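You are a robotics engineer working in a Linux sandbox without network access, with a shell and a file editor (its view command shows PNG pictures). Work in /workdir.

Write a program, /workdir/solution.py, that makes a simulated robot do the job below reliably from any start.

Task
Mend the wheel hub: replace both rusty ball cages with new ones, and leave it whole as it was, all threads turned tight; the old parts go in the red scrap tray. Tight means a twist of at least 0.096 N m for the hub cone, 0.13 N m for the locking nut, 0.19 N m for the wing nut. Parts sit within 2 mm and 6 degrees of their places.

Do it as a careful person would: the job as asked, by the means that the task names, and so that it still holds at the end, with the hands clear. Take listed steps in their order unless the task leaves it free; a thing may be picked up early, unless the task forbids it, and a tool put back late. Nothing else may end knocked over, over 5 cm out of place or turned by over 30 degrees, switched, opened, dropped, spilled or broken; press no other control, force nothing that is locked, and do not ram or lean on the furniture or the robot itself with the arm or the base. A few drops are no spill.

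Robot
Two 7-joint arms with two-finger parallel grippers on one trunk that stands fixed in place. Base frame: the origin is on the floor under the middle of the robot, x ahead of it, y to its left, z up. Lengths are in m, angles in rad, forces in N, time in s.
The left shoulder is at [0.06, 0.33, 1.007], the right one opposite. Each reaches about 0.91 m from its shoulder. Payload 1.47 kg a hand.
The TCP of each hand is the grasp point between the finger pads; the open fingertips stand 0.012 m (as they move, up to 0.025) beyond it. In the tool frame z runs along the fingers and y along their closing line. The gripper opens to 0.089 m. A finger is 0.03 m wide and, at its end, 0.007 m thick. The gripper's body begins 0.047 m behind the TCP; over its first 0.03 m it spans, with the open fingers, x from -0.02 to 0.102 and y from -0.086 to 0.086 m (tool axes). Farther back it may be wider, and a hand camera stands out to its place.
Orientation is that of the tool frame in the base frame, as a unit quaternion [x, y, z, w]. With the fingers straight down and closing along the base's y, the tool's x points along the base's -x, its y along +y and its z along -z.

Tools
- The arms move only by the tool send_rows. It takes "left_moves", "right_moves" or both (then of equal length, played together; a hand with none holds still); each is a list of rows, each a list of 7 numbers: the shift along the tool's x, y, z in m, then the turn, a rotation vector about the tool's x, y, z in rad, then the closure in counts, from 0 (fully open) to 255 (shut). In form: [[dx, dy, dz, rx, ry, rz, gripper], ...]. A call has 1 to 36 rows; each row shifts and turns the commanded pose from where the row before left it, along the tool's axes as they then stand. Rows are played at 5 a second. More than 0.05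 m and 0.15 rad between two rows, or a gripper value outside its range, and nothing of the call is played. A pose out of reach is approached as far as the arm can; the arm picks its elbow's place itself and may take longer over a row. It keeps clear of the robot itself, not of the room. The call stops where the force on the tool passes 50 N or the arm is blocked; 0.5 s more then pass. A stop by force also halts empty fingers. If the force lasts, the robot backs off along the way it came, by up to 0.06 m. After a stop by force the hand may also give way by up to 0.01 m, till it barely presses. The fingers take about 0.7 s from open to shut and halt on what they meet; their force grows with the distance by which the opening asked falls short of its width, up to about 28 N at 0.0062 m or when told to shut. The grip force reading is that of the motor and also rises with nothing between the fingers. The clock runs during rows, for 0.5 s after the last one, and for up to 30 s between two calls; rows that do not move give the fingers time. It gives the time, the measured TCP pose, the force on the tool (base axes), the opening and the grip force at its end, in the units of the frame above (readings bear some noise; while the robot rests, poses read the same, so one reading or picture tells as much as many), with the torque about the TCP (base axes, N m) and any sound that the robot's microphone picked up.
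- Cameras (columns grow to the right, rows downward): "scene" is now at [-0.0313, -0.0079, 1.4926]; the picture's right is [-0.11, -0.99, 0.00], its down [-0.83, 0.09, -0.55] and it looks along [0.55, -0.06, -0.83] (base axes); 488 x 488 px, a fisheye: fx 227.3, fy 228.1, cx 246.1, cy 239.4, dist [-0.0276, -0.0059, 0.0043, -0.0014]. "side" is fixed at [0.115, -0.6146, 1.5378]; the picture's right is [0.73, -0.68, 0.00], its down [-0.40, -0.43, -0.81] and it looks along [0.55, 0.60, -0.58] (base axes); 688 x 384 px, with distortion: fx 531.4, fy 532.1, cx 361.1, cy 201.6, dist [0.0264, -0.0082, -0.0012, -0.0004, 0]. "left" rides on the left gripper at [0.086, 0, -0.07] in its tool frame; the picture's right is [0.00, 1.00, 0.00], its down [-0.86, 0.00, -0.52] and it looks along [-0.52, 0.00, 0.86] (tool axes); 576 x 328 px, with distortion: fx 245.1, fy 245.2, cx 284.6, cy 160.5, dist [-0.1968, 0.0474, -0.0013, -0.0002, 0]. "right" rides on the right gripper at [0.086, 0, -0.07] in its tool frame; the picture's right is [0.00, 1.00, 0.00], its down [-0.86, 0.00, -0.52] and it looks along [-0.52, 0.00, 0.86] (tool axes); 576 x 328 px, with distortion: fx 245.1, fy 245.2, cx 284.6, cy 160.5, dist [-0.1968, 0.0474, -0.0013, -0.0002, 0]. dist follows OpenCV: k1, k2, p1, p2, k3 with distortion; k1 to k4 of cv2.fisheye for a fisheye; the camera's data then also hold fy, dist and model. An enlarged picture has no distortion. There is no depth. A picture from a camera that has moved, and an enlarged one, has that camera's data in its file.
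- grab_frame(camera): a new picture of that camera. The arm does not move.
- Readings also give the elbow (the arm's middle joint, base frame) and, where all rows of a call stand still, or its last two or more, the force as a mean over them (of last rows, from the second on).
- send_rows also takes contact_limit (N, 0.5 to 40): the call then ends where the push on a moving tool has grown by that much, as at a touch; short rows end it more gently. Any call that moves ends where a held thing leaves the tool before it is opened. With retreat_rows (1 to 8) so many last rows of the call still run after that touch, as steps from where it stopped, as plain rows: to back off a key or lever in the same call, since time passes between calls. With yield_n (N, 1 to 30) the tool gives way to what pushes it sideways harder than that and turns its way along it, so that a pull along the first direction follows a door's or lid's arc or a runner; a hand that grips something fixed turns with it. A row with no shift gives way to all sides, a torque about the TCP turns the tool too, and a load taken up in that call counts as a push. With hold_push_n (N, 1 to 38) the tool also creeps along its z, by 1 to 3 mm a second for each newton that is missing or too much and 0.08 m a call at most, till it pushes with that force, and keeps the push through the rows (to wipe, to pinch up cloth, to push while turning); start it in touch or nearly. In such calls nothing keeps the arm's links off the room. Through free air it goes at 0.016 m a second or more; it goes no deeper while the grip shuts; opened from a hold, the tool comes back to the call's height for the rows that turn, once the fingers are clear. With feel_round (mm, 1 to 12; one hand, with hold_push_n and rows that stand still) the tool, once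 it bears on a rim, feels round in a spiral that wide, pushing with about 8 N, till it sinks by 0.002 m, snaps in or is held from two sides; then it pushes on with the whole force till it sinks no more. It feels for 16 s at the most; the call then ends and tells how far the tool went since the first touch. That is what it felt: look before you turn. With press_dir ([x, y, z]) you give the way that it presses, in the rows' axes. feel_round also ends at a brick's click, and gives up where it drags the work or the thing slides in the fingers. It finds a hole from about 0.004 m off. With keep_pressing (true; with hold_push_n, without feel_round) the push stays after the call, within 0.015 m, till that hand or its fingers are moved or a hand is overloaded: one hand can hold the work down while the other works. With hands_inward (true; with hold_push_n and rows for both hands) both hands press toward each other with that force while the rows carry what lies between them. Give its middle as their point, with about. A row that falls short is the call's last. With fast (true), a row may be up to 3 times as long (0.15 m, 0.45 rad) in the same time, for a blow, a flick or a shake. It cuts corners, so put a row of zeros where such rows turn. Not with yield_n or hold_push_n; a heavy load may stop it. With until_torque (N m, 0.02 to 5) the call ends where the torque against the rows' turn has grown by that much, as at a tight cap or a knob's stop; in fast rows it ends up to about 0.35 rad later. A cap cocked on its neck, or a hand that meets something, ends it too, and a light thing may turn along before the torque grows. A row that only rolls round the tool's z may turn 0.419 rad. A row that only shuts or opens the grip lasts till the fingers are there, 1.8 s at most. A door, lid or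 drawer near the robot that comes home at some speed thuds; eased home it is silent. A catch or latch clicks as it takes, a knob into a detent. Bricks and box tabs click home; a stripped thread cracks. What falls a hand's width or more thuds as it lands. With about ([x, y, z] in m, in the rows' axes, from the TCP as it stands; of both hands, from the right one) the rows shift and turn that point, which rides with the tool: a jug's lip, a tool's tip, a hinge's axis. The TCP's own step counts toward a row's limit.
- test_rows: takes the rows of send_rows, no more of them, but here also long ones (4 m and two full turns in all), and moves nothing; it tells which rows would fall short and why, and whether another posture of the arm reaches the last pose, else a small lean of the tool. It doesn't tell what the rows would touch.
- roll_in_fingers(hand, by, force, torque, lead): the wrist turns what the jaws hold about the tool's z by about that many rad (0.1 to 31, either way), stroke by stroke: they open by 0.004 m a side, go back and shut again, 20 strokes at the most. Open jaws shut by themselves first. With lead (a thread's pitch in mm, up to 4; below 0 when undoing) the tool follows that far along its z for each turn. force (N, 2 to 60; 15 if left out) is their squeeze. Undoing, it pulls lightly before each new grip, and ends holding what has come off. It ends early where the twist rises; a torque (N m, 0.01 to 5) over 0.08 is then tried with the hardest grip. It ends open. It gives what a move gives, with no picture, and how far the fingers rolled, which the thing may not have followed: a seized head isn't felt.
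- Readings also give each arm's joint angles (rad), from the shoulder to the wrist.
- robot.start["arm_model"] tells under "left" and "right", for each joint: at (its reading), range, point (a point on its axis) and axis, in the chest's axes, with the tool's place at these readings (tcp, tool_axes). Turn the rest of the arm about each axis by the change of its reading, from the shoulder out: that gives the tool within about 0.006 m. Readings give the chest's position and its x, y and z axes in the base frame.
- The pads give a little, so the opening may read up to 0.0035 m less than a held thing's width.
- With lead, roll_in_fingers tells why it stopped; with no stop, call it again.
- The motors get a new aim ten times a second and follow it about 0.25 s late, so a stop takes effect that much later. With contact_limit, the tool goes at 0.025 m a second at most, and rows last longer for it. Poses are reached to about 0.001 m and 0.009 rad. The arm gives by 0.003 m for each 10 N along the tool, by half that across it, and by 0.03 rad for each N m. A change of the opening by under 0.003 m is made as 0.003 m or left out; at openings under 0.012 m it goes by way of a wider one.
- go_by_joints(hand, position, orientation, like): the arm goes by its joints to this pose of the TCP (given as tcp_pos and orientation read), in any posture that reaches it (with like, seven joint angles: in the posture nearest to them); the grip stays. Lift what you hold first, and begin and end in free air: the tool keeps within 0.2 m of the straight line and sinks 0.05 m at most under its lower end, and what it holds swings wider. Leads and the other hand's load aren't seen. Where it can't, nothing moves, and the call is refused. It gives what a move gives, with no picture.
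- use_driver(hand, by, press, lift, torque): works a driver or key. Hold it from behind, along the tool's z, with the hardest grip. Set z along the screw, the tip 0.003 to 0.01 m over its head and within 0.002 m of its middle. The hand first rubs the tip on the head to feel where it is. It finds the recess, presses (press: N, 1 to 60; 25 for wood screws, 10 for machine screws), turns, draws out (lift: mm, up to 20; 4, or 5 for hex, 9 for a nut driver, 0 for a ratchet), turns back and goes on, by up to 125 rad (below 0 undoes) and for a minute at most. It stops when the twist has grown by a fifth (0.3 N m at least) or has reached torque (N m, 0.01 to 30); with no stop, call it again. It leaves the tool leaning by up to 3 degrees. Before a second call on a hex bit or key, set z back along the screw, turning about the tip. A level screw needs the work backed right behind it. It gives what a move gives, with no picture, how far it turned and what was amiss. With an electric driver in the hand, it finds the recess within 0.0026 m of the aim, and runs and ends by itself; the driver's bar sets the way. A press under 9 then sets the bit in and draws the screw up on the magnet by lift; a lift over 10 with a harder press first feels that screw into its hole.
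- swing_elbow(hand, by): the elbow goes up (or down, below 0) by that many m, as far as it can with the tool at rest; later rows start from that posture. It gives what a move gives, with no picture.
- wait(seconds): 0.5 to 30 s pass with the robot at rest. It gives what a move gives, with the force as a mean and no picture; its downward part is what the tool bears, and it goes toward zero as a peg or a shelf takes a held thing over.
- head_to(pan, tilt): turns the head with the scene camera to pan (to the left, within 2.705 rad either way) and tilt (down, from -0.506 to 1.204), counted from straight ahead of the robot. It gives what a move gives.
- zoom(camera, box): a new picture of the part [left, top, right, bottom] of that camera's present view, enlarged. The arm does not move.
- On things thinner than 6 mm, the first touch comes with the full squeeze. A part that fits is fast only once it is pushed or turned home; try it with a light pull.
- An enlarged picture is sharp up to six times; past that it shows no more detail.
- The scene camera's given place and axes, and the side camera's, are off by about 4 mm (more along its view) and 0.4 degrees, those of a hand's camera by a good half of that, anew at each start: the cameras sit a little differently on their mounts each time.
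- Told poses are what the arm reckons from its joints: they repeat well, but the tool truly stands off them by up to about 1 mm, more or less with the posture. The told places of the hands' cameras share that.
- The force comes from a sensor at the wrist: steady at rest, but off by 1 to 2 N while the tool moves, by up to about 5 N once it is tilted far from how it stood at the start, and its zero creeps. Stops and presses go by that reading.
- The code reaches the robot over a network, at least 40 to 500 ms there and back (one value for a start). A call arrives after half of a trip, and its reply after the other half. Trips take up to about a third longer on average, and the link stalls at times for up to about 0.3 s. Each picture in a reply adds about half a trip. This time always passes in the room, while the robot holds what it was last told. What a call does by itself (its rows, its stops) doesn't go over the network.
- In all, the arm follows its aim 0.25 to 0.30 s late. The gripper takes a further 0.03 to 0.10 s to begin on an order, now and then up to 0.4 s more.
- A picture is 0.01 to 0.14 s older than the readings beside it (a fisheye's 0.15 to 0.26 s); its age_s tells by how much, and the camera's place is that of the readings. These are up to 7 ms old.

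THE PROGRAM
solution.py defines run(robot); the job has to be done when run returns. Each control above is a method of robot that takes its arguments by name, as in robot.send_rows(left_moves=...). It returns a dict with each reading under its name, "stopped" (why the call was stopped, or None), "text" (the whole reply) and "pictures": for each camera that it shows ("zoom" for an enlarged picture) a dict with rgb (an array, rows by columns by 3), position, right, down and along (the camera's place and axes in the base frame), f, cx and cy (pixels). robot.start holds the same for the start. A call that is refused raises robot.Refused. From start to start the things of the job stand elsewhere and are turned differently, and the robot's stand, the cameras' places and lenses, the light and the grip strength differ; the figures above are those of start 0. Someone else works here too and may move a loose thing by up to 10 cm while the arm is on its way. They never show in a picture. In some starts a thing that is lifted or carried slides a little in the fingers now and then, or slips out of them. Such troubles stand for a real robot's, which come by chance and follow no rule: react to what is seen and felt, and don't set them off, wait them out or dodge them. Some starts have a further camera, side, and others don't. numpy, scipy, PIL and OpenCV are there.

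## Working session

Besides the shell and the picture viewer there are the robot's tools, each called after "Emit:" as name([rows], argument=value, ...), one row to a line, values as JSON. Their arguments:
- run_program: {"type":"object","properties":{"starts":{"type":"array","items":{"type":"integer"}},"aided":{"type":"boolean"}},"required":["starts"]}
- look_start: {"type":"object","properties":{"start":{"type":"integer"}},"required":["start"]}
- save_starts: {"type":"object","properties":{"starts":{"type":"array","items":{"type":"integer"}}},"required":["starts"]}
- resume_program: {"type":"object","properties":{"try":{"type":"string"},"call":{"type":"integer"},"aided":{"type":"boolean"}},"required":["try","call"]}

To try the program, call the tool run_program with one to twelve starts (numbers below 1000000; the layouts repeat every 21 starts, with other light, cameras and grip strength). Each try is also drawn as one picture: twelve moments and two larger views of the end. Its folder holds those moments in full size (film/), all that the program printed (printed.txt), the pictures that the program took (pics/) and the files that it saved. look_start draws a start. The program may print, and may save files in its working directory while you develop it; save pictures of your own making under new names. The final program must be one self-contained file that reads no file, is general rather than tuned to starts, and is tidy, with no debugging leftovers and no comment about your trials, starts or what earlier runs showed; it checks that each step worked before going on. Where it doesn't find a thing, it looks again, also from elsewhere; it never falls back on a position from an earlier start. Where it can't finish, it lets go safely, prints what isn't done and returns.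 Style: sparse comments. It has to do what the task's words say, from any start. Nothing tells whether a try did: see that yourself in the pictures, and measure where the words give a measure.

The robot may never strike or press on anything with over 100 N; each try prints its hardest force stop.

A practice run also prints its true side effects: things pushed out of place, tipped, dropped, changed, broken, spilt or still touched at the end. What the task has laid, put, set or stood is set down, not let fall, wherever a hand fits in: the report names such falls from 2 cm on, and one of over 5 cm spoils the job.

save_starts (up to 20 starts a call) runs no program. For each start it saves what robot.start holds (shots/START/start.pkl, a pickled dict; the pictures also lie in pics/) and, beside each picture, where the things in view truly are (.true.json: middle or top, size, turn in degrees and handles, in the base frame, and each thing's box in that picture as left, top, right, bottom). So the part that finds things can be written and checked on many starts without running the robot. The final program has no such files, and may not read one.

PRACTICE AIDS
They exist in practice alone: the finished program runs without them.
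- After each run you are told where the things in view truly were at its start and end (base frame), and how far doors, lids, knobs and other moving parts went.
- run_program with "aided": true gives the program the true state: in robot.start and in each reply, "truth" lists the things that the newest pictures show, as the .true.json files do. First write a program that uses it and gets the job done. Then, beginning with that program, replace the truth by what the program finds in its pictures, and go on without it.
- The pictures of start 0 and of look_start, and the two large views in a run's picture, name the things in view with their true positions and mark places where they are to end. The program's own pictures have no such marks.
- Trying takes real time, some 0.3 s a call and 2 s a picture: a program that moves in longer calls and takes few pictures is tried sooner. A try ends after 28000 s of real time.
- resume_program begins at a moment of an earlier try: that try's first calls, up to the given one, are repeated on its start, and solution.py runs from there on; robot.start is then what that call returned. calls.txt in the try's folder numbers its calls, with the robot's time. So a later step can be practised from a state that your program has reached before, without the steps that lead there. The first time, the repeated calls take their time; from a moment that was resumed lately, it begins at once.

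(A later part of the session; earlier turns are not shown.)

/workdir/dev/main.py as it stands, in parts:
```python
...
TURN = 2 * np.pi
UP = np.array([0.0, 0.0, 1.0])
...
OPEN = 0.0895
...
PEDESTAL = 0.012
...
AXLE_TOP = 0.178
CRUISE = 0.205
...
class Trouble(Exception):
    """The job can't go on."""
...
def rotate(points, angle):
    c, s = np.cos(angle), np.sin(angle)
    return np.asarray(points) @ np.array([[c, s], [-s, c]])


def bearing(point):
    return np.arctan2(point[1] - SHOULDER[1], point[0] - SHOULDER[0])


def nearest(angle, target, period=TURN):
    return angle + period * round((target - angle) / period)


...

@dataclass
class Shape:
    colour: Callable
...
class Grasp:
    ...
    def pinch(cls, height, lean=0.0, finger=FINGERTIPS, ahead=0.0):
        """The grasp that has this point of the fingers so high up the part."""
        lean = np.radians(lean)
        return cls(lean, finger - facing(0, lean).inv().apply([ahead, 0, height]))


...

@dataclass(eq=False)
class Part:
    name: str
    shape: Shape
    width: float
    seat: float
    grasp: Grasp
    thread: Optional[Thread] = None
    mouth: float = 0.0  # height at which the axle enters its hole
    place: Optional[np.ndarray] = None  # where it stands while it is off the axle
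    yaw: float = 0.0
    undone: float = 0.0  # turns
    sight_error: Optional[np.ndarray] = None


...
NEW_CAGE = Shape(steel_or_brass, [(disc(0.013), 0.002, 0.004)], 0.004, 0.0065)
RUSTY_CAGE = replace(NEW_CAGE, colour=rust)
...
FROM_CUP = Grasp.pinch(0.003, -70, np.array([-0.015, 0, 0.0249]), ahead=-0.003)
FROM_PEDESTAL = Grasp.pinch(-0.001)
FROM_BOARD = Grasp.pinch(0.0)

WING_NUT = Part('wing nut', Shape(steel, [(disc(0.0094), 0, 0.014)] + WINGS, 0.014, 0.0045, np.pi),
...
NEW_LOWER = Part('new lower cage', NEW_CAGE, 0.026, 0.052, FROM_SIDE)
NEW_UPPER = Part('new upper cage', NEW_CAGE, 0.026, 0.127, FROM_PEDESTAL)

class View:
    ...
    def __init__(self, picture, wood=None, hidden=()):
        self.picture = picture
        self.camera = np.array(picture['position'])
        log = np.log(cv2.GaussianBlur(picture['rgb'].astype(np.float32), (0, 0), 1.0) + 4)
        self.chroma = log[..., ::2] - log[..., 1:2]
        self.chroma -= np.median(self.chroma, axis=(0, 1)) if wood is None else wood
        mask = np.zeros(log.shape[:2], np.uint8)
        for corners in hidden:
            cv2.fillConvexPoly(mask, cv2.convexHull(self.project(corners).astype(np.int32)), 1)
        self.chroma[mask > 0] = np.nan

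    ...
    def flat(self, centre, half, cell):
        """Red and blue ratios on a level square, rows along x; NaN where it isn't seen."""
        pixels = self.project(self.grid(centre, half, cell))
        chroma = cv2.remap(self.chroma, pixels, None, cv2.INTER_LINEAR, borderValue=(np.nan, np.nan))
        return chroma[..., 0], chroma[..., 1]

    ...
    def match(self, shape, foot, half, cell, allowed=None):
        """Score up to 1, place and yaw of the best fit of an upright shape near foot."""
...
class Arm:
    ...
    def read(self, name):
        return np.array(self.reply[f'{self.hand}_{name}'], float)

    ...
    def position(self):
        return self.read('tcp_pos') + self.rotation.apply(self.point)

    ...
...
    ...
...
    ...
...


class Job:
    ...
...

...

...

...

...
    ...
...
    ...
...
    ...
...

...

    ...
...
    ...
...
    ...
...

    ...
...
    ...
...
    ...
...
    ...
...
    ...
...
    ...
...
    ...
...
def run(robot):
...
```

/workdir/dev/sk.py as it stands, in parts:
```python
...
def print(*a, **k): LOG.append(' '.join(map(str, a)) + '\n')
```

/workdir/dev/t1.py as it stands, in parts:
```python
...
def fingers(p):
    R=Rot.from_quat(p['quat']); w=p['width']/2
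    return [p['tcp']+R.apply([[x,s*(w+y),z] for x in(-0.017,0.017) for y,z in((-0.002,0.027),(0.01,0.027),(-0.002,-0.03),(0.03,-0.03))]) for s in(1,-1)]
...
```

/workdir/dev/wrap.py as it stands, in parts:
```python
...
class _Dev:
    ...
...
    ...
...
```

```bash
            self.lean = lean

    def ride(self, point):
        self.target = self.target + facing(self.yaw, self.lean).apply(point - self.point)
        self.point = point

    def jaws(self, opening):
        """Begins a call with a row that only works the fingers."""
        self.holding = False
        self.closure = int(np.clip(round(255 * (1 - opening / OPEN)), 0, 255))
        self.path.append((self.aim, self.aim_rotation, self.closure, self.yaw))
        return self

    def to(self, target=None, yaw=None, lean=None, step=0.035, turn=0.41):
        start = np.array([*self.target, self.yaw, self.lean])
        self.target = self.target if target is None else target
        self.yaw = self.yaw if yaw is None else yaw
        self.lean = self.lean if lean is None else lean
        end = np.array([*self.target, self.yaw, self.lean])
        if start[4] or end[4]:
            turn = 0.125
        rows = max(1, np.linalg.norm((end - start)[:3]) / step, np.linalg.norm((end - start)[3:]) / turn)
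        for pose in np.linspace(start, end, int(np.ceil(rows - 1e-6)) + 1)[1:]:
            rotation = facing(*pose[3:])
            self.path.append((pose[:3] - rotation.apply(self.point), rotation, self.closure, pose[3]))
        return self

    def row(self, tcp, rotation, closure):
        shift = self.aim_rotation.inv().apply(tcp - self.aim).round(4)
        turn = (self.aim_rotation.inv() * rotation).as_rotvec().round(4)
        if np.linalg.norm(turn) > 0.149 and abs(turn[2]) > 0.1:
            turn = np.array([0, 0, np.clip(turn[2], -0.418, 0.418)])
        self.aim = self.aim + self.aim_rotation.apply(shift)
        self.aim_rotation = self.aim_rotation * Rot.from_rotvec(turn)
        return [*shift.tolist(), *turn.tolist(), closure]

    def run(self, **options):
        """Plays the queued moves and tells whether one of the options ended them."""
        path, self.path = self.path, []
        for first in range(0, len(path), 36):
            chunk = path[first:first + 36]
            rows = [self.row(*waypoint[:3]) for waypoint in chunk]
            self.reply = self.robot.send_rows(**{f'{self.hand}_moves': rows}, **options)
            stopped = self.reply['stopped']
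            if stopped or 'hold_push_n' in options:
                self.sync((chunk[0][3] + chunk[-1][3]) / 2)
            elif np.linalg.norm(self.read('ft_force')) < 2.5:
                error = self.read('tcp_pos') - self.aim
                self.aim = self.aim + error * (1 if np.linalg.norm(error) > 0.002 else 0.25)
            if self.holding and (self.width < 0.012 or 'left the tool' in (stopped or '')):
                self.holding = False
                raise Slipped
            if stopped and not options:
                raise Trouble(f'the arm was stopped: {stopped}')
            if stopped:
                return True
        return False

    def settle(self):
        """Works off the arm's small standing error, in free air."""
        goal = self.target
        for _ in range(4):
            error = self.position - goal
            if np.linalg.norm(error * [1, 1, 0.5]) < 0.0004:
                return
            self.aim = self.position - facing(self.yaw, self.lean).apply(self.point)
            self.to(goal + 0.002 * UP).to(goal).to().run()

    def lower(self, height, careful=0.009, limit=3):
        """Goes straight down, slowly over the last stretch, and tells whether it touched something."""
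        if self.target[2] > height + careful + 0.001:
            self.to(at(self.target, height + careful), step=0.004)
        return self.to(at(self.target, height), step=0.001).run(contact_limit=limit)


class Job:
    def __init__(self, robot):
        self.robot = robot
        self.arm = Arm(robot, 'left')
        self.first_view = View(robot.start['pictures']['left'])
        self.first_pose = self.arm.position, self.arm.rotation
        self.parts = [replace(part) for part in (WING_NUT, LOCKING_NUT, DUST_SHIELD, HUB_CONE, OLD_UPPER,
                                                 HUB_SHELL, OLD_LOWER, NEW_LOWER, NEW_UPPER)]
        self.wood = self.axle = self.board = self.heading = self.tray = None
        self.pedestals, self.scrapped, self.held = [], 0, None

    def steps(self):
        wing, lock, shield, cone, old_upper, shell, old_lower, new_lower, new_upper = self.parts
        return ([('find the hub', partial(self.find_hub, wing)), ('find the scrap tray', self.find_tray),
                 ('find the new cages', partial(self.find_new_cages, new_upper, new_lower))]
                + [(f'take off the {part.name}', partial(self.strip, part))
                   for part in (wing, lock, shield, cone, old_upper, shell, old_lower)]
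                + [(f'fit the {part.name}', partial(self.fit, part))
                   for part in (new_lower, shell, new_upper, cone, shield, lock, wing)])

    # Moving about

    def on_axle(self, height):
        return at(self.axle, self.board + height)

    def on_board(self, offset):
        return at(self.axle + rotate(offset, self.heading), self.board)

    def clearance(self, place, yaw):
        """Room between the hub and the body of a hand that works at this place."""
        x, y = rotate(self.axle - place[:2], -yaw)
        return np.hypot(max(x - 0.05, -0.125 - x, 0), max(abs(y) - 0.09, 0)) - 0.026

    def good_yaws(self, place, yaw=0.0, period=TURN / 16, spread=5.7):
        """Yaws for the hand within the wrist's range, the most fitting first."""
        easy = bearing(place) + 0.4
        yaws = np.arange(easy - 0.3 + (yaw - easy + 0.3) % period, easy + spread, period)
        return sorted(yaws, key=lambda each: abs(each - easy) - 1000 * min(self.clearance(place, each), 0.015))

    def travel(self, goal, yaw, lean=0.0):
        """Takes the riding point to the goal, over the axle's tip unless it is a short way."""
        arm = self.arm
        big_turn = abs(yaw - arm.yaw) > 0.8
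        short = apart(goal, arm.target) < 0.05 and not big_turn
        height = max(goal[2], arm.target[2] if short else self.board + CRUISE)
        if arm.target[2] < height:
            arm.to(at(arm.target, height))
        if big_turn:
            arm.to(at(goal, height), arm.yaw if arm.lean else yaw, 0.0).to(yaw=yaw)
        arm.to(at(goal, height), yaw, lean)
        if apart(goal, self.axle) > 0.03 and self.clearance(goal, yaw) < 0.015 and goal[2] < height:
            arm.run()
            arm.to(goal, step=0.005).run(contact_limit=4)
        else:
            arm.to(goal).run()

    def reach(self, place, yaw, grasp, opening):
        """Brings the open fingers down round a part and tells whether they got there."""
        arm = self.arm
        arm.ride(grasp.point)
        arm.jaws(opening)
        self.travel(place + 0.03 * UP, yaw, grasp.lean)
        arm.to(at(arm.target, place[2]), step=0.003).run(contact_limit=4)
        return arm.position[2] < place[2] + 0.002

    def grip(self, part, place):
        """Shuts on a part that stands at this place, which becomes the riding point."""
        arm = self.arm
        arm.jaws(0).run()
        if not -0.003 < arm.width - part.width < 0.0035:
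            return False
        offset = arm.rotation.inv().apply(place - arm.position) * [1, 0, 1]
        arm.ride(arm.point + offset)
        return True

    def carry(self, part):
        self.held, self.arm.holding, part.place = part, True, None

    def release(self, part, rise=0.04):
        self.held = None
        self.arm.jaws(part.width + 0.013).to(self.arm.target + rise * UP).run()

    # Seeing

    def look(self, point=None, half=None, hub=False):
        """The whole picture, or an enlarged one round a point; the fingers are masked, and the hub unless wanted."""
        arm = self.arm
        if point is None:
            picture = self.robot.grab_frame(camera='left')['pictures']['left']
        else:
            tcp, rotation = self.first_pose
            point = tcp + (rotation * arm.rotation.inv()).apply(point - arm.read('tcp_pos'))
            first = self.first_view
            size = np.array(first.chroma.shape[1::-1])
            rows = half * first.picture['f'] / ((point - first.camera) @ first.picture['along'])
            reach = size * np.clip(rows / size[1], 0.085, 0.49)
            middle = np.clip(first.project(point), reach, size - reach)
            corners = [int(value) for value in (*(middle - reach), *(middle + reach))]
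            picture = self.robot.zoom(camera='left', box=corners)['pictures']['zoom']
        finger = np.array([[x, arm.width / 2 + y, z] for x in (-0.017, 0.017)
                           for y, z in ((-0.002, 0.027), (0.01, 0.027), (-0.002, -0.03), (0.03, -0.03))])
        hidden = [arm.read('tcp_pos') + arm.rotation.apply(finger * [1, side, 1]) for side in (1, -1)]
        if self.axle is not None and not hub:
            hidden.append(np.array([self.on_axle(z) + at(rim, 0) for z, radius in ((0.01, 0.03), (0.18, 0.02))
                                    for rim in disc(radius, 8)]))
        return View(picture, self.wood, hidden)

    def hover(self, place, yaw=None, lean=0.0):
        """Goes to where the camera has a place on the board in plain view."""
        arm = self.arm
        yaw = bearing(place) + 0.4 if yaw is None else yaw
        if not arm.holding:
            arm.ride(FINGERTIPS)
        rotation = facing(yaw, lean)
        camera = rotation.apply([0.086, 0, -0.07] - arm.point) + CRUISE * UP
        ray = rotation.apply([-0.36, 0, 0.93])
        goal = place[:2] - (camera - ray * camera[2] / ray[2])[:2]
        goal = SHOULDER + (goal - SHOULDER) * min(1, 0.8 / apart(goal, SHOULDER))
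        self.travel(at(goal, self.board + CRUISE), yaw, lean)

    def see_plate(self, view):
        """Places the jig by the known size of its blue plate."""
        for middle, length, width, direction in view.rectangles(blue, view.camera + [0.15, 0, -0.35], 0.45):
            scale = 0.26 / (length + width)
            if 0.6 < scale < 1.7 and width > 0.75 * length:
                top = view.camera + (middle - view.camera) * scale
                self.axle, self.board = top[:2], top[2] - PLATE_TOP
                self.heading = nearest(direction - np.pi / 2, 0, np.pi)
                return True
        return False

    def find_plate(self):
        arm = self.arm
        if self.see_plate(self.first_view):
            return
        for x, y in ((0.45, 0.2), (0.45, -0.1), (0.4, 0.45), (0.3, 0.2)):
            arm.to(np.array([x, y, 1.15]), bearing((x, y)) + 0.3).run()
            if self.see_plate(self.look()):
                return
        raise Trouble('the jig is not to be seen')

    def find_hub(self, wing):
        arm = self.arm
        Arm(self.robot, 'right').to(np.array([0.33, -0.42, 1.12])).run()
        self.find_plate()
        arm.ride(FINGERTIPS)
        self.travel(self.on_axle(CRUISE + 0.02), bearing(self.axle) + 0.4)
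        if not self.see_plate(self.look(hub=True)):
            raise Trouble('the jig is not to be seen from close by')
        self.wood = np.zeros(2)
        self.wood = np.nanmedian(self.look().flat(self.on_board((-0.115, 0)), 0.04, 0.001), axis=(1, 2))

        # Views from four sides cancel the error of the camera's mount.
        sightings = []
        for quarter in range(4):
            arm.to(self.on_axle(CRUISE), bearing(self.axle) + 0.4 + quarter * TURN / 4).run()
            foot = self.on_axle(wing.seat)
            sightings.append(self.look(foot, 0.045, hub=True).match(wing.shape, foot, 0.014, 0.0003))
        scores, places, yaws = zip(*sightings)
        if np.mean(scores) < 0.3:
            raise Trouble('there is no wing nut on the hub')
        self.axle = np.mean(places, axis=0)[:2]
        for part in self.parts:
            part.yaw = self.heading
        wing.yaw = yaws[np.argmax(scores)]

        arm.jaws(0).to(self.on_axle(AXLE_TOP + 0.018), bearing(self.axle) + np.pi).run()
        if not arm.lower(self.board + AXLE_TOP - 0.015, careful=0.03, limit=2.5):
            raise Trouble("the axle's tip is not where it was seen")
        self.board = arm.position[2] - AXLE_TOP
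        arm.to(self.on_axle(CRUISE)).run()

    def lookouts(self, guess):
        return [at(guess, self.board)] + sorted(map(self.on_board, LOOKOUTS), key=lambda place: apart(place, guess))

    def find_tray(self, yaw=0.4, lean=0.0):
        """Yaw counts from the bearing."""
        if not self.arm.holding:
            self.arm.jaws(OPEN)
        for place in self.lookouts(self.on_board((0, -0.15)) if self.tray is None else self.tray[0]):
            self.hover(place, bearing(place) + yaw, lean)
            view = self.look()
            for middle, length, width, direction in view.rectangles(red, place + 0.018 * UP, 0.3):
                if abs(length - 0.133) < 0.016 and abs(width - 0.107) < 0.016:
                    self.tray = at(middle, self.board + TRAY_FLOOR), direction
                    return view
        raise Trouble('the red tray is not to be seen')

    def in_tray(self, places, margin):
        middle, direction = self.tray
        local = rotate((places - middle)[..., :2], -direction)
        return (np.abs(local) < np.array([0.06, 0.045]) + margin).all(-1)

    def vacant(self, part, places):
        """Places on the board where this part can be."""
        x, y = np.moveaxis(rotate(places[..., :2] - self.axle, -self.heading), -1, 0)
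        free = (x > -0.175) & (x < 0.095) & (np.abs(y) < 0.425)
        for other in self.parts:
            if other is not part and other.place is not None:
                free &= apart(places, other.place) > 0.022
        return free & ~self.in_tray(places, 0.012) if part.shape is RUSTY_CAGE else free

    def inspect(self, part, yaw=None):
        """Looks closely where the part should stand; gives the hand's yaw, the place seen and the part's yaw."""
        arm = self.arm
        yaw = self.good_yaws(part.place)[0] if yaw is None else yaw
        face = part.place + part.shape.face * UP
        arm.ride(FINGERTIPS)
        arm.jaws(max(part.width + 0.02, 0.05))
        self.travel(face + 0.04 * UP, yaw)
        view = self.look(face, 0.04)
        score, place, turned = view.match(part.shape, part.place, 0.014, 0.0002, partial(self.vacant, part))
        return (yaw, place, turned) if score > 0.45 else None

    def confirm(self, part):
        """Brings the part's place up to date if it stands near it."""
        for _ in range(3):
            seen = self.inspect(part)
            if seen is None:
                return False
            yaw, place, part.yaw = seen
            errors = [each.sight_error for each in self.parts if each.sight_error is not None]
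            error = part.sight_error if part.sight_error is not None else np.mean(errors or [(0, 0)], axis=0)
            before, part.place = part.place, place - at(rotate(error, yaw), 0)
            if apart(before, part.place) < 0.005:
                return True
        return False

    def search(self, part, guess, level=0.0):
        """Looks all over the board for a part, from near the guess outward, then from the other side."""
        for yaw in (0.4, np.pi):
            for spot in self.lookouts(guess):
                foot = spot + level * UP
                self.arm.jaws(OPEN)
                self.hover(spot, bearing(spot) + yaw)
                view = self.look(foot + part.shape.face * UP, 0.085)
                score, part.place, _ = view.match(part.shape, foot, 0.1, 0.0006, partial(self.vacant, part))
                if score > 0.3 and self.confirm(part):
                    return
        part.place = None
        raise Trouble(f'the {part.name} is not to be seen')

    def find_new_cages(self, *cages):
        guess = self.tray[0] + at(rotate((-0.08, 0), self.heading), 0)
        for cage in cages:
            self.search(cage, guess, PEDESTAL)
            guess = cage.place

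    def free_spot(self):
        for offset in PARKING:
            spot = self.on_board(offset)
            if all(part.place is None or apart(spot, part.place) > 0.05 for part in self.parts):
                self.arm.jaws(OPEN)
                self.hover(spot)
                if self.look(spot, 0.06).share(bare_wood, spot, 0.024) > 0.97:
                    return spot
        raise Trouble('there is no room on the board')

    # Parts on the board

    def set_down(self, part, spot, lean=0.0):
        arm = self.arm
        yaw = self.good_yaws(spot, bearing(spot) + 0.3, spread=1.0 if lean else 5.7)[0]
        self.travel(spot + 0.02 * UP, yaw, lean)
        arm.lower(spot[2] - 0.012, careful=0.018)
        part.place = at(arm.position, spot[2])
        self.release(part)
        seen = self.inspect(part, yaw)
        if seen is None or apart(seen[1], part.place) > 0.006:
            self.search(part, part.place)
        else:
            part.yaw, part.sight_error = seen[2], rotate((seen[1] - part.place)[:2], -yaw)

    def pick(self, part):
        """Takes a part up from the board or its pedestal, wherever it stands by now."""
        arm = self.arm
        for attempt in range(6):
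            if not self.confirm(part):
                self.search(part, part.place)
            grasp, place = part.grasp, part.place
            if part.shape in (NEW_CAGE, RUSTY_CAGE) and place[2] < self.board + PEDESTAL / 2:
                grasp = FROM_BOARD
            if part.shape.period:
                yaws = self.good_yaws(place, part.yaw, part.shape.period)
            else:
                yaws = self.good_yaws(place, bearing(place) + 0.3, spread=1.0 if grasp.lean else 5.7)
            yaw = yaws[attempt // 2 % len(yaws)]
            if self.reach(place, yaw, grasp, part.width + 0.014) and self.grip(part, place):
                self.carry(part)
                arm.to(arm.target + 0.03 * UP, step=0.01).run()
                return grasp
            self.release(part)
        raise Trouble(f'the {part.name} gives no hold')

    def scrap(self, cage):
        """Sets the held cage down in the tray, where the hand has to stand more upright."""
        arm = self.arm
        yaw, lean = (np.pi, -np.radians(50)) if arm.lean < 0 else (0.3, min(arm.lean, np.radians(22)))
        for attempt in range(4):
            if attempt:
                self.find_tray(yaw, lean)
            middle, direction = self.tray
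            ends = [middle + at(rotate((side * 0.022, 0), direction), 0) for side in (1, -1)]
            spot = sorted(ends, key=lambda end: -apart(end, self.axle))[self.scrapped]
            self.travel(spot + 0.035 * UP, bearing(spot) + yaw, lean)
            if self.look().share(red, middle, 0.035) > 0.75:
                arm.lower(spot[2], careful=0.015)
                if arm.position[2] < spot[2] + 0.017:
                    self.release(cage)
                    return
        raise Trouble('the tray takes no cage')

    def count_scrap(self):
        self.find_tray()
        middle = self.tray[0]
        view = self.look(middle, 0.07)
        found = []

        def allowed(places):
            return np.all([self.in_tray(places, 0)] + [apart(places, each) > 0.015 for each in found], axis=0)

        for _ in range(2):
            score, place, _ = view.match(RUSTY_CAGE, middle, 0.07, 0.0005, allowed)
            if score > 0.5:
                found.append(place)
        return len(found)

    # Parts on the axle

    def stroke_range(self, nut):
        middle = bearing(self.axle) + np.pi
        return middle - nut.thread.stroke / 2, middle + nut.thread.stroke / 2

    def nut_place(self, nut):
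        return self.on_axle(nut.seat + PITCH * np.clip(nut.undone, 0, nut.thread.turns))

    def regrip(self, nut, yaw, settle=False):
        arm = self.arm
        arm.ride(nut.grasp.point)
        arm.jaws(nut.thread.gap).to(self.nut_place(nut), yaw).run()
        if settle:
            arm.settle()
        if not self.grip(nut, self.nut_place(nut)):
            raise Trouble(f'the {nut.name} gives no hold on the axle')

    def lift_off(self, part):
        self.carry(part)
        for _ in range(2):
            if not self.arm.to(at(self.arm.target, self.board + CRUISE), step=0.005).run(contact_limit=10):
                return
        raise Trouble(f'the {part.name} does not come off the axle')

    def unscrew(self, nut):
        """Undoes the gripped nut stroke by stroke, until it follows a light pull."""
        arm, thread = self.arm, nut.thread
        low, high = self.stroke_range(nut)
        if not nut.undone:
            arm.to(yaw=arm.yaw + 0.15, turn=0.05).run()
        middles = []
        while nut.undone < thread.turns + 4:
            start = arm.position
            nut.undone += (high - arm.yaw) / TURN
            end = at(arm.target, self.nut_place(nut)[2])
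            arm.to(end, high)
            pull = nut.undone > thread.turns
            if pull:
                arm.to(end + 0.0025 * UP).to()
            arm.run()
            if pull and arm.position[2] > end[2] + 0.0013 and arm.read('ft_force')[2] > -2:
                return
            if thread.stroke == np.pi and 0.9 < nut.undone < 4:
                # Half a turn carries the hand evenly round the true axis.
                middles.append((start + arm.position)[:2] / 2)
                self.axle = np.mean(middles, axis=0)
            self.regrip(nut, low)
        raise Trouble(f'the {nut.name} does not come undone')

    def take(self, part):
        """Grips a part where it sits on the axle, lifts it off, and tells whether it was there."""
        arm, grasp = self.arm, part.grasp
        place, yaw = self.on_axle(part.seat), bearing(self.axle) + 0.3
        if part.thread:
            period = part.shape.period
            place, yaw = self.nut_place(part), nearest(part.yaw, self.stroke_range(part)[0] + period / 2 - 0.3, period)
        if grasp is FROM_CUP:
            arm.ride(grasp.point)
            arm.jaws(0.03)
            self.travel(self.on_axle(CRUISE), bearing(self.axle) + np.pi, grasp.lean)
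            arm.to(place + 0.005 * UP).run()
            arm.settle()
            arm.lower(place[2] - 0.003, limit=2)
        elif self.reach(place, yaw, grasp, part.width + 0.013):
            arm.settle()
        if arm.position[2] > place[2] + 0.002 or not self.grip(part, place):
            self.release(part)
            return False
        if part.thread:
            self.unscrew(part)
            part.yaw = arm.yaw
        self.lift_off(part)
        return True

    def strip(self, part):
        """Takes a part off the axle: a rusty cage goes in the tray, any other onto the board."""
        arm, rusty = self.arm, part.shape is RUSTY_CAGE
        spot = None if rusty else self.free_spot()
        for _ in range(5):
            try:
                if part.place is not None:
                    self.pick(part)
                elif not self.take(part) and not self.take(part):
                    self.search(part, self.axle)
                if self.held is part:
                    self.scrap(part) if rusty else self.set_down(part, spot, part.grasp.lean)
            except Slipped:
                self.held = None
                if apart(arm.position, self.axle) < 0.02:
                    continue
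                if not rusty:
                    self.search(part, arm.position)
            if not rusty:
                return
            last_seen = arm.position
            if self.count_scrap() > self.scrapped:
                self.scrapped += 1
                return
            if part.place is None:
                self.search(part, last_seen)
        raise Trouble(f'the {part.name} keeps getting away')

    def slide_on(self, part):
        """Lowers the held part along the axle as far as it goes and tells whether that is far enough."""
        arm = self.arm
        rest, yaw = self.on_axle(part.seat), bearing(self.axle) + 0.3
        if part.thread:
            part.undone = part.thread.turns
            rest, yaw = self.nut_place(part), self.stroke_range(part)[1]
        self.travel(self.on_axle(AXLE_TOP + 0.02), yaw, arm.lean)
        entry = self.on_axle(AXLE_TOP - part.mouth)
        if not arm.to(entry + 0.004 * UP, step=0.004).run(contact_limit=3):
            arm.settle()
            arm.to(entry - 0.005 * UP, step=0.001)
            arm.lower(rest[2] - 0.005, careful=0.011, limit=3.5)
        for spiral in (3, 6):
            if arm.position[2] < rest[2] + 0.009:
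                break
            for _ in range(5):
                arm.to()
            arm.run(hold_push_n=8, feel_round=spiral, press_dir=arm.rotation.inv().apply(-UP).tolist())
            if arm.position[2] > rest[2] + 0.003:
                arm.lower(rest[2] - 0.005, careful=0.011, limit=3.5)
        return arm.position[2] < rest[2] + 0.009

    def tighten(self, nut):
        """Screws the nut down in long strokes, and in small steps once the twist rises."""
        arm, thread = self.arm, nut.thread
        period = nut.shape.period
        low, high = self.stroke_range(nut)
        self.regrip(nut, arm.yaw, settle=True)
        zero = arm.read('wrist_torque')[2]
        twist, careful = 0.0, 0
        while nut.undone > -4 and twist < thread.twist:
            if arm.yaw < low + (-0.3 if careful else 0.25):
                self.regrip(nut, arm.yaw + period * np.floor((high + 0.3 - arm.yaw) / period))
            before = arm.yaw
            if careful:
                step = 0.1 if twist < 0.15 else 0.05 if twist < 0.27 else 0.025
                arm.to(yaw=arm.yaw - step, turn=0.05).run()
                twist = arm.read('wrist_torque')[2] - zero
                careful = 4 if twist > 0.09 else careful - 1
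            else:
                start = at(arm.target, self.nut_place(nut)[2])
                if nut.undone > thread.turns - 1.4:
                    start = start - 0.0012 * UP
                    arm.to(start).run()
                arm.to(start - PITCH * (arm.yaw - low) / TURN * UP, low, turn=0.27)
                careful = 4 if arm.run(until_torque=0.12) else 0
            nut.undone -= (before - arm.yaw) / TURN
        self.release(nut, 0.05)
        if twist < thread.twist:
            raise Trouble(f'the {nut.name} does not get tight')
        if nut.undone > 0.7:
            raise Trouble(f'the {nut.name} is tight {nut.undone:.1f} turns short of its seat')

    def fit(self, part):
        arm = self.arm
        home = part.place
        for _ in range(5):
            try:
                if self.pick(part) is FROM_BOARD and part.grasp.lean:
                    self.set_down(part, home)
                elif self.slide_on(part):
                    break
                else:
                    self.set_down(part, home, arm.lean)
            except Slipped:
                self.held = None
                if apart(arm.position, self.axle) < 0.006 and arm.position[2] < self.board + AXLE_TOP - 0.004:
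                    break
                self.search(part, arm.position)
        else:
            raise Trouble(f'the {part.name} does not go on the axle')
        self.held = None
        self.tighten(part) if part.thread else self.release(part)

    def stand_clear(self):
        """Puts down whatever is still held and takes the hand away."""
        arm = self.arm
        if self.board is None:
            return
        if self.held and apart(arm.position, self.axle) > 0.02:
            arm.lower(self.board - 0.012)
        elif self.held:
            arm.lower(self.board + self.held.seat - 0.005)
        arm.jaws(arm.width + 0.014)
        arm.ride(FINGERTIPS)
        self.travel(at(self.on_board((-0.2, 0.1)), self.board + 0.28), bearing(self.axle) + 0.6)


def run(robot):
    job = Job(robot)
    steps = job.steps()
    try:
        while steps:
            steps[0][1]()
            steps.pop(0)
        print('The hub is mended.')
    except (Trouble, Slipped, robot.Refused) as trouble:
        print(f'Stopped: {trouble}. Not done: {", ".join(name for name, _ in steps)}.')
    try:
        job.stand_clear()
    except (Trouble, Slipped, robot.Refused) as trouble:
        print(f'The hand may not be clear: {trouble}.')
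E
cat > dev/wrap.py <<'E'


# ---- development wrapper ----
import pickle as _pk, time as _time, traceback as _tb
_real_run = run
class _Dev:
    SAVE = True
    def __init__(s, robot):
        s.r = robot; s.Refused = robot.Refused; s.start = robot.start; s.f = open('log.txt', 'w'); s.n = 0; s.t = 0; s.job = None
        s.truth = {}; s.seen = {}; s.rel = None; s.relname = None; s.events = []; s.calls = 0; s.last = robot.start
    def log(s, *a, loud=False):
        l = '%4.0f ' % s.t + ' '.join(map(str, a)); s.f.write(l + '\n'); s.f.flush()
        if loud: s.events.append(l[:150])
    def ref(s):
        j = s.job
        return np.zeros(3) if j is None or j.axle is None else at(j.axle, j.board)
    def mm(s, p): return '[%s]' % ' '.join('%.1f' % v for v in (np.array(p) - s.ref()[:len(p)]) * 1000)
    def note(s, r):
        s.t = r.get('time', s.t); s.calls += 1
        T = [t for t in r.get('truth', []) if 'centre' in t]
        j = s.job
        if j is None or 'left_tcp_pos' not in r: return
        held = j.held.name if j.held else None
        tn = None if not held else 'rusty ball cage' if 'rusty' in held else 'new ball cage' if 'new' in held else held
        tcp = np.array(r['left_tcp_pos']); R = Rot.from_quat(r['left_orientation']); wp = tcp + R.apply(j.arm.point)
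        for t in T:
            c = np.array(t['centre'])
            if t['name'] in ('red scrap tray', 'axle jig', 'hub shell', 'wing nut', 'locking nut', 'dust shield', 'hub cone') and t['name'] != tn:
                o = s.seen.get(t['name'])
                if o is not None and apart(c, o) > (0.0015 if 'jig' in t['name'] else 0.005): s.log('** MOVED', t['name'], s.mm(o), s.mm(c), t['yaw'], t['tilt'], 'hand', s.mm(wp), loud=True)
                s.seen[t['name']] = c
        if held != s.relname: s.rel, s.relname = None, held
        if held:
            s.seen.pop(tn, None)
            c = [t for t in T if t['name'] == tn]
            if c:
                t = min(c, key=lambda t: np.linalg.norm(np.array(t['centre']) - wp)); d = np.array(t['centre']) - wp
                rel = R.inv().apply(d)
                if np.linalg.norm(d) < 0.045:
                    if s.rel is None: s.rel = rel; s.log('   in hand', held, (d * 1000).round(1), 'tilt', t['tilt'])
                    elif np.linalg.norm(rel - s.rel) > 0.0019:
                        s.log('** SLIDE', held, ((rel - s.rel) * 1000).round(1), 'tilt', t['tilt'], 'w', r['left_gripper_width'], 'at', s.mm(wp), loud=True); s.rel = rel
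        s.T = T
    def send_rows(s, **k):
        r = s.r.send_rows(**k); s.note(r)
        if 'left_moves' in k and s.job:
            wp = np.array(r['left_tcp_pos']) + Rot.from_quat(r['left_orientation']).apply(s.job.arm.point)
            snd = [l for l in r['text'].split('\n') if any(w in l for w in ('crack', 'thud', 'click', 'first touch'))and not l.startswith('truth')]
            s.log('     .', len(k['left_moves']), ' '.join('%s=%s' % (a[:7], b) for a, b in k.items() if a not in ('left_moves', 'press_dir')), s.mm(wp), 'yaw %.2f' % s.job.arm.yaw, 'w%.1f' % (r['left_gripper_width'] * 1000), 'F', r['left_ft_force'], 'Tz', r['left_wrist_torque'][2], (r['stopped'] or '')[:70], *snd, loud=bool(snd) or 'feel_round' in k)
        return r
    def keep(s, r, cam):
        s.t = r.get('time', s.t); a = s.job.arm
        pic = dict(r['pictures'][cam], tcp=a.read('tcp_pos'), quat=a.rotation.as_quat(), truth=r.get('truth'), width=a.width, wood=s.job.wood, axle=s.job.axle, board=s.job.board)
        s.T = [t for t in r.get('truth', []) if 'centre' in t]
        if s.SAVE: _pk.dump(pic, open('p%03d.pkl' % s.n, 'wb'))
        s.log('   picture', s.n, cam); s.n += 1
        return r
    def zoom(s, **k): return s.keep(s.r.zoom(**k), 'zoom')
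    def grab_frame(s, **k): return s.keep(s.r.grab_frame(**k), k['camera'])
    def __getattr__(s, n): return getattr(s.r, n)
def _trace(cls, name, dev, loud=False):
    f = getattr(cls, name)
    def g(self, *a, **k):
        tag = name + ' ' + ' '.join(x.name for x in a if isinstance(x, Part))
        dev.log('>', tag, loud=loud and dev.t > 60)
        try: out = f(self, *a, **k)
        except Slipped: dev.log('** SLIPPED in', tag, dev.mm(dev.job.arm.position), loud=name in ('take', 'pick', 'scrap', 'slide_on', 'set_down')); raise
        extra = ''
        for x in a:
            if isinstance(x, Part):
                tn = 'rusty ball cage' if 'rusty' in x.name else 'new ball cage' if 'new' in x.name else x.name
                extra = 'place %s undone %.2f err %s true %s' % (None if x.place is None else dev.mm(x.place), x.undone, None if x.sight_error is None else (x.sight_error * 1000).round(1), [(dev.mm(t['centre']), t['yaw'], t['tilt']) for t in getattr(dev, 'T', []) if t['name'] == tn])
        dev.log('<', tag, '' if out is None or isinstance(out, (View, Grasp, tuple)) else out, extra, loud=out is False and name in ('slide_on', 'take', 'reach', 'grip'))
        if name == 'tighten': dev.turns.append('%.2f' % a[0].undone)
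        return out
    setattr(cls, name, g)
def run(robot):
    np.set_printoptions(suppress=True)
    dev = _Dev(robot); dev.turns = []; t0 = _time.time()
    init = Job.__init__
    def hook(self, r): init(self, r); dev.job = self
    Job.__init__ = hook
    for n in 'find_hub find_tray confirm search free_spot set_down pick scrap count_scrap unscrew take slide_on tighten strip fit reach grip'.split(): _trace(Job, n, dev, loud=n == 'search')
    m = View.match
    def match(self, shape, *a, **k):
        o = m(self, shape, *a, **k); dev.log('   match %.2f' % o[0], dev.mm(o[1]), 'yaw %.1f' % o[2]); return o
    View.match = match
    sh = View.share
    def share(self, colour, *a):
        o = sh(self, colour, *a); dev.log('   share', colour.__name__, '%.3f' % o); return o
    View.share = share
    if 'TWEAK' in globals(): TWEAK(dev)
    try: _real_run(dev)
    except Exception: print(_tb.format_exc()[-900:]); dev.log(_tb.format_exc())
    print('\n'.join(dev.events[:14])); print('turns', dev.turns, 'calls', dev.calls, 'pics', dev.n, 'time %.0f real %.0f' % (dev.t, _time.time() - t0))
E
cat dev/main.py dev/wrap.py > solution.py; python -c "import solution"; python -m pyflakes dev/main.py 2>&1 | head; wc dev/main.py
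```

```text
python3.13: No module named pyflakes
  904  4465 40079 dev/main.py
```

```bash
cd /workdir && python - <<'E'
import re
s=open('dev/main.py').read()
def sub(a,b,n=1):
    global s
    assert s.count(a)>=1,a
    s=s.replace(a,b)
sub("@dataclass\nclass Shape:","@dataclass(eq=False)\nclass Shape:")
sub("@dataclass\nclass Grasp:","@dataclass(eq=False)\nclass Grasp:")
sub("FROM_PEDESTAL = Grasp.pinch(-0.001)\nFROM_BOARD = Grasp.pinch(0.0)\n","FROM_ABOVE = Grasp.pinch(-0.001)\n")
sub("0.127, FROM_PEDESTAL)","0.127, FROM_ABOVE)")
sub("""        self.chroma -= np.median(self.chroma, axis=(0, 1)) if wood is None else wood
""","""        self.neutral = np.median(self.chroma, axis=(0, 1)) if wood is None else wood
        self.chroma -= self.neutral
""")
sub("""    def jaws(self, opening):
        \"\"\"Begins a call with a row that only works the fingers.\"\"\"
        self.holding = False
        self.closure = int(np.clip(round(255 * (1 - opening / OPEN)), 0, 255))
        self.path.append((self.aim, self.aim_rotation, self.closure, self.yaw))
        return self
""","""    def still(self, rows):
        \"\"\"Begins a call with rows that stand still.\"\"\"
        self.path = [(self.aim, self.aim_rotation, self.closure, self.yaw)] * rows
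        return self

    def jaws(self, opening):
        self.holding = False
        self.closure = int(np.clip(round(255 * (1 - opening / OPEN)), 0, 255))
        return self.still(1)
""")
sub("""            for _ in range(5):
                arm.to()
            arm.run(hold_push_n=8,""","""            arm.still(5).run(hold_push_n=8,""")
a=s.index("    def good_yaws("); b=s.index("    def travel(")
s=s[:a]+'''    def best_yaw(self, place, lean=0.0, part=None, avoid=()):
        """A yaw within the wrist's range that keeps the hand off the hub and suits the part's flats."""
        easy = bearing(place) + 0.35
        period = part.shape.period if part else 0

        def cost(yaw):
            askew = abs(nearest(part.yaw, yaw, period) - yaw) if period else 0
            return (0.2 * abs(yaw - easy) + askew + 50 * (askew > period / 8)
                    + 5 * sum(abs(yaw - each) < 0.5 for each in avoid) - 1000 * min(self.clearance(place, yaw), 0.016))

        return min(easy + np.arange(-0.2, 0.8 if lean else 5.7, 0.05), key=cost)

'''+s[b:]
sub("yaw = self.good_yaws(part.place)[0] if yaw is None else yaw","yaw = self.best_yaw(part.place)")
sub("def inspect(self, part, yaw=None):","def inspect(self, part):")
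sub("yaw = self.good_yaws(spot, bearing(spot) + 0.3, spread=1.0 if lean else 5.7)[0]\n        self.travel(spot + 0.02 * UP, yaw, lean)","self.travel(spot + 0.02 * UP, self.best_yaw(spot, lean), lean)")
sub("seen = self.inspect(part, yaw)","seen = self.inspect(part)")
sub("part.yaw, part.sight_error = seen[2], rotate((seen[1] - part.place)[:2], -yaw)","yaw, place, part.yaw = seen\n            part.sight_error = rotate((place - part.place)[:2], -yaw)")
a=s.index("    def pick("); b=s.index("    def scrap(")
s=s[:a]+'''    def pick(self, part):
        """Takes a part up from the board or its pedestal, wherever it stands by now."""
        arm, blocked = self.arm, []
        for _ in range(6):
            if not self.confirm(part):
                self.search(part, part.place)
            grasp, place = part.grasp, part.place
            if part.shape in (NEW_CAGE, RUSTY_CAGE) and place[2] < self.board + PEDESTAL / 2:
                grasp = FROM_ABOVE
            else:
                part.home = place
            yaw = self.best_yaw(place, grasp.lean, part, blocked)
            if not self.reach(place, yaw, grasp, part.width + 0.014):
                blocked.append(yaw)
            elif self.grip(part, place):
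                self.carry(part)
                arm.to(arm.target + 0.03 * UP, step=0.01).run()
                return
            self.release(part)
        raise Trouble(f'the {part.name} gives no hold')

'''+s[b:]
sub("    place: Optional[np.ndarray] = None  # where it stands while it is off the axle\n","    place: Optional[np.ndarray] = None  # where it stands while it is off the axle\n    home: Optional[np.ndarray] = None  # where it can be put back\n")
sub("""        home = part.place
        for _ in range(5):
            try:
                if self.pick(part) is FROM_BOARD and part.grasp.lean:
                    self.set_down(part, home)
                elif self.slide_on(part):
                    break
                else:
                    self.set_down(part, home, arm.lean)
""","""        for _ in range(6):
            try:
                self.pick(part)
                if arm.lean == part.grasp.lean and self.slide_on(part):
                    break
                self.set_down(part, part.home, arm.lean)
""")
sub("            guess = cage.place\n","            guess = cage.home = cage.place\n")
sub("        self.pedestals, self.scrapped, self.held = [], 0, None","        self.scrapped, self.held = 0, None")
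a=s.index("        if not self.see_plate(self.look(hub=True)):"); b=s.index("    def lookouts(")
s=s[:a]+'''        view = self.look(hub=True)
        if not self.see_plate(view):
            raise Trouble('the jig is not to be seen from close by')
        self.wood = view.neutral + np.nanmedian(view.flat(self.on_board((-0.095, 0)), 0.03, 0.001), axis=(1, 2))

        arm.jaws(0).to(self.on_axle(AXLE_TOP + 0.016)).run()
        if not arm.lower(self.board + AXLE_TOP - 0.015, careful=0.032, limit=2.5):
            raise Trouble("the axle's tip is not where it was seen")
        self.board = arm.position[2] - AXLE_TOP
        arm.to(self.on_axle(CRUISE)).run()

        # Views from four sides cancel the error of the camera's mount, and show how large it is.
        sides, sightings = bearing(self.axle) + 0.4 + np.arange(4) * TURN / 4, []
        for side in sides:
            arm.jaws(OPEN).to(yaw=side).run()
            foot = self.on_axle(wing.seat)
            sightings.append(self.look(foot, 0.045, hub=True).match(wing.shape, foot, 0.014, 0.0003))
        scores, places, yaws = map(np.array, zip(*sightings))
        if scores.mean() < 0.3:
            raise Trouble('there is no wing nut on the hub')
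        self.axle = places.mean(axis=0)[:2]
        for part in self.parts:
            part.yaw = self.heading
        wing.yaw = yaws[scores.argmax()]
        wing.sight_error = np.mean([rotate(place[:2] - self.axle, -side) for place, side in zip(places, sides)], axis=0)

'''+s[b:]
open('dev/main.py','w').write(s)

w=open('dev/wrap.py').read()
w=w.replace("s.t = r.get('time', s.t); a = s.job.arm","s.t = r.get('time', s.t); a = s.job.arm; s.calls += 1")
w=w.replace("    if 'TWEAK' in globals()","""    st = Job.steps
    def steps(self):
        out = []
        for i, (name, f) in enumerate(st(self)):
            def g(f=f, i=i, name=name):
                a = self.arm
                state = dict(job={k: getattr(self, k) for k in 'wood axle board heading tray scrapped'.split()}, parts=[{k: getattr(p, k) for k in 'place home yaw undone sight_error'.split()} for p in self.parts], arm=dict(point=a.point, closure=a.closure, lean=a.lean, yaw=a.yaw, aim=a.aim, target=a.target), rot=a.aim_rotation.as_quat(), step=i, call=dev.calls, first={k: v for k, v in self.first_view.picture.items() if k != 'rgb'}, pose=(self.first_pose[0], self.first_pose[1].as_quat()))
                _pk.dump(state, open('state%02d.pk' % i, 'wb')); dev.log('=== STEP', i, name, 'call', dev.calls, 'axle', None if self.axle is None else (self.axle * 1000).round(1), self.board); f()
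            out.append((name, g))
        if 'STATE' in globals():
            S = _pk.loads(STATE); self.__dict__.update(S['job']); self.arm.__dict__.update(S['arm']); self.arm.aim_rotation = Rot.from_quat(S['rot'])
            for p, d in zip(self.parts, S['parts']): p.__dict__.update(d)
            dev.calls = S['call']; out = out[S['step']:globals().get('UNTIL')]
        return out
    Job.steps = steps
    if 'STATE' in globals():
        S = _pk.loads(STATE); dev.start = dict(robot.start, pictures={'left': dict(S['first'], rgb=np.ones((328, 576, 3), np.uint8))})
        def hook2(self, r): hook(self, r); self.first_pose = S['pose'][0], Rot.from_quat(S['pose'][1])
        Job.__init__ = hook2
    if 'TWEAK' in globals()""")
open('dev/wrap.py','w').write(w)
E
cat > dev/build.py <<'E'
"""build.py [state.pk [until]] [-t tweak.py]"""
import sys
a=sys.argv[1:]; s=open('/workdir/dev/main.py').read()+open('/workdir/dev/wrap.py').read()
if '-t' in a:
    i=a.index('-t'); s+='\n'+open(a[i+1]).read(); del a[i:i+2]
if a:
    import pickle; b=open(a[0],'rb').read(); s+='\nSTATE = %r\n'%b; print('resume at call',pickle.loads(b)['call'])
    if len(a)>1: s+='UNTIL = %s\n'%a[1]
open('/workdir/solution.py','w').write(s)
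E
python dev/build.py && python -c "import solution"
```

```text
(no output)
```

Emit:
run_program(starts=[11,12], aided=true)

```text
start 11: the program ran to its end; ended at 23 s after 16 calls; force stops 0; side effects: none; picture: runs/021_start11/film.png
truly, at the start (base frame, m): new ball cage middle [0.495, -0.05, 0.774], turned -90.0 degrees; hub shell middle [0.6, 0.1, 0.85], turned -90.0 degrees; new ball cage middle [0.495, -0.11, 0.774], turned -90.0 degrees; dust shield middle [0.6, 0.1, 0.898], turned -90.0 degrees; locking nut middle [0.6, 0.1, 0.909], turned -90.0 degrees; wing nut middle [0.6, 0.1, 0.925], turned -90.0 degrees; red scrap tray top [0.615, -0.13, 0.763], turned -90.0 degrees; hub board middle [0.56, 0.1, 0.767], turned -90.0 degrees; axle jig middle [0.6, 0.1, 0.848], turned -90.0 degrees
truly, at the end (base frame, m): new ball cage middle [0.495, -0.05, 0.774], turned -90.0 degrees; hub shell middle [0.6, 0.1, 0.85], turned -90.0 degrees; new ball cage middle [0.495, -0.11, 0.774], turned -90.0 degrees; dust shield middle [0.6, 0.1, 0.898], turned -90.0 degrees; locking nut middle [0.6, 0.1, 0.909], turned -90.0 degrees; wing nut middle [0.6, 0.1, 0.925], turned -90.0 degrees; rusty ball cage middle [0.6, 0.1, 0.886], turned -90.0 degrees; red scrap tray top [0.615, -0.13, 0.763], turned -90.0 degrees; axle jig middle [0.6, 0.1, 0.848], turned -90.0 degrees; box spanner middle [0.828, 0.052, 0.767], turned -72.0 degrees; hub board middle [0.56, 0.1, 0.767], turned -90.0 degrees; pliers handle middle [0.824, -0.04, 0.755], turned to -0.0 degrees (shut -6.0, open 32.0); pliers middle [0.816, -0.044, 0.755], turned -90.0 degrees; chainset middle [1.085, 0.175, 0.934], turned -90.0 degrees; crank bolt middle [0.961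, 0.068, 0.761], turned -90.0 degrees; ninth length of chain middle [0.99, 0.215, 0.754], turned to -0.0 degrees (shut -100.0, open 100.0)
truly, parts that move: pliers handle turns from -6 (shut) to 32 (open) degrees: -0 at the start, -0 to -0 on the way, -0 at the end; ninth length of chain turns from -100 (shut) to 100 (open) degrees: -0 at the start, -0 to -0 on the way, -0 at the end; eighth length of chain turns from -100 (shut) to 100 (open) degrees: 0 at the start, 0 to 0 on the way, 0 at the end
Stopped: row 2 steps farther than a row can; nothing moved. Not done: find the scrap tray, find the new cages, take off the wing nut, take off the locking nut, take off the dust shield, take off the hub cone, take off the upper rusty cage, take off the hub shell, take off the lower rusty cage, fit the new lower cage, fit the hub shell, fit the new upper cage, fit the hub cone, fit the dust shield, fit the locking nut, fit the wing nut.

turns [] calls 15 pics 5 time 23 real 27

start 12: the program ran to its end; ended at 25 s after 16 calls; force stops 0; side effects: none; picture: runs/021_start12/film.png
truly, at the start (base frame, m): new ball cage middle [0.595, 0.0, 0.774], turned -90.0 degrees; hub shell middle [0.7, 0.15, 0.85], turned -90.0 degrees; new ball cage middle [0.595, -0.06, 0.774], turned -90.0 degrees; dust shield middle [0.7, 0.15, 0.898], turned -90.0 degrees; locking nut middle [0.7, 0.15, 0.909], turned -90.0 degrees; wing nut middle [0.7, 0.15, 0.925], turned -90.0 degrees; red scrap tray top [0.715, -0.08, 0.763], turned -90.0 degrees; hub board middle [0.66, 0.15, 0.767], turned -90.0 degrees; axle jig middle [0.7, 0.15, 0.848], turned -90.0 degrees
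truly, at the end (base frame, m): new ball cage middle [0.595, 0.0, 0.774], turned -90.0 degrees; hub shell middle [0.7, 0.15, 0.85], turned -90.0 degrees; new ball cage middle [0.595, -0.06, 0.774], turned -90.0 degrees; dust shield middle [0.7, 0.15, 0.898], turned -90.0 degrees; locking nut middle [0.7, 0.15, 0.909], turned -90.0 degrees; wing nut middle [0.7, 0.15, 0.925], turned -90.0 degrees; rusty ball cage middle [0.7, 0.15, 0.886], turned -90.0 degrees; red scrap tray top [0.715, -0.08, 0.763], turned -90.0 degrees; axle jig middle [0.7, 0.15, 0.848], turned -90.0 degrees; hub board middle [0.66, 0.15, 0.767], turned -90.0 degrees; box spanner middle [0.928, 0.102, 0.767], turned -72.0 degrees; red scrap tray middle [0.715, -0.08, 0.771], turned -90.0 degrees; pliers handle middle [0.924, 0.01, 0.755], turned to -0.0 degrees (shut -6.0, open 32.0); pliers middle [0.916, 0.006, 0.755], turned -90.0 degrees
truly, parts that move: pliers handle turns from -6 (shut) to 32 (open) degrees: -0 at the start, -0 to -0 on the way, -0 at the end
Stopped: row 2 steps farther than a row can; nothing moved. Not done: find the scrap tray, find the new cages, take off the wing nut, take off the locking nut, take off the dust shield, take off the hub cone, take off the upper rusty cage, take off the hub shell, take off the lower rusty cage, fit the new lower cage, fit the hub shell, fit the new upper cage, fit the hub cone, fit the dust shield, fit the locking nut, fit the wing nut.

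turns [] calls 15 pics 5 time 24 real 27
```

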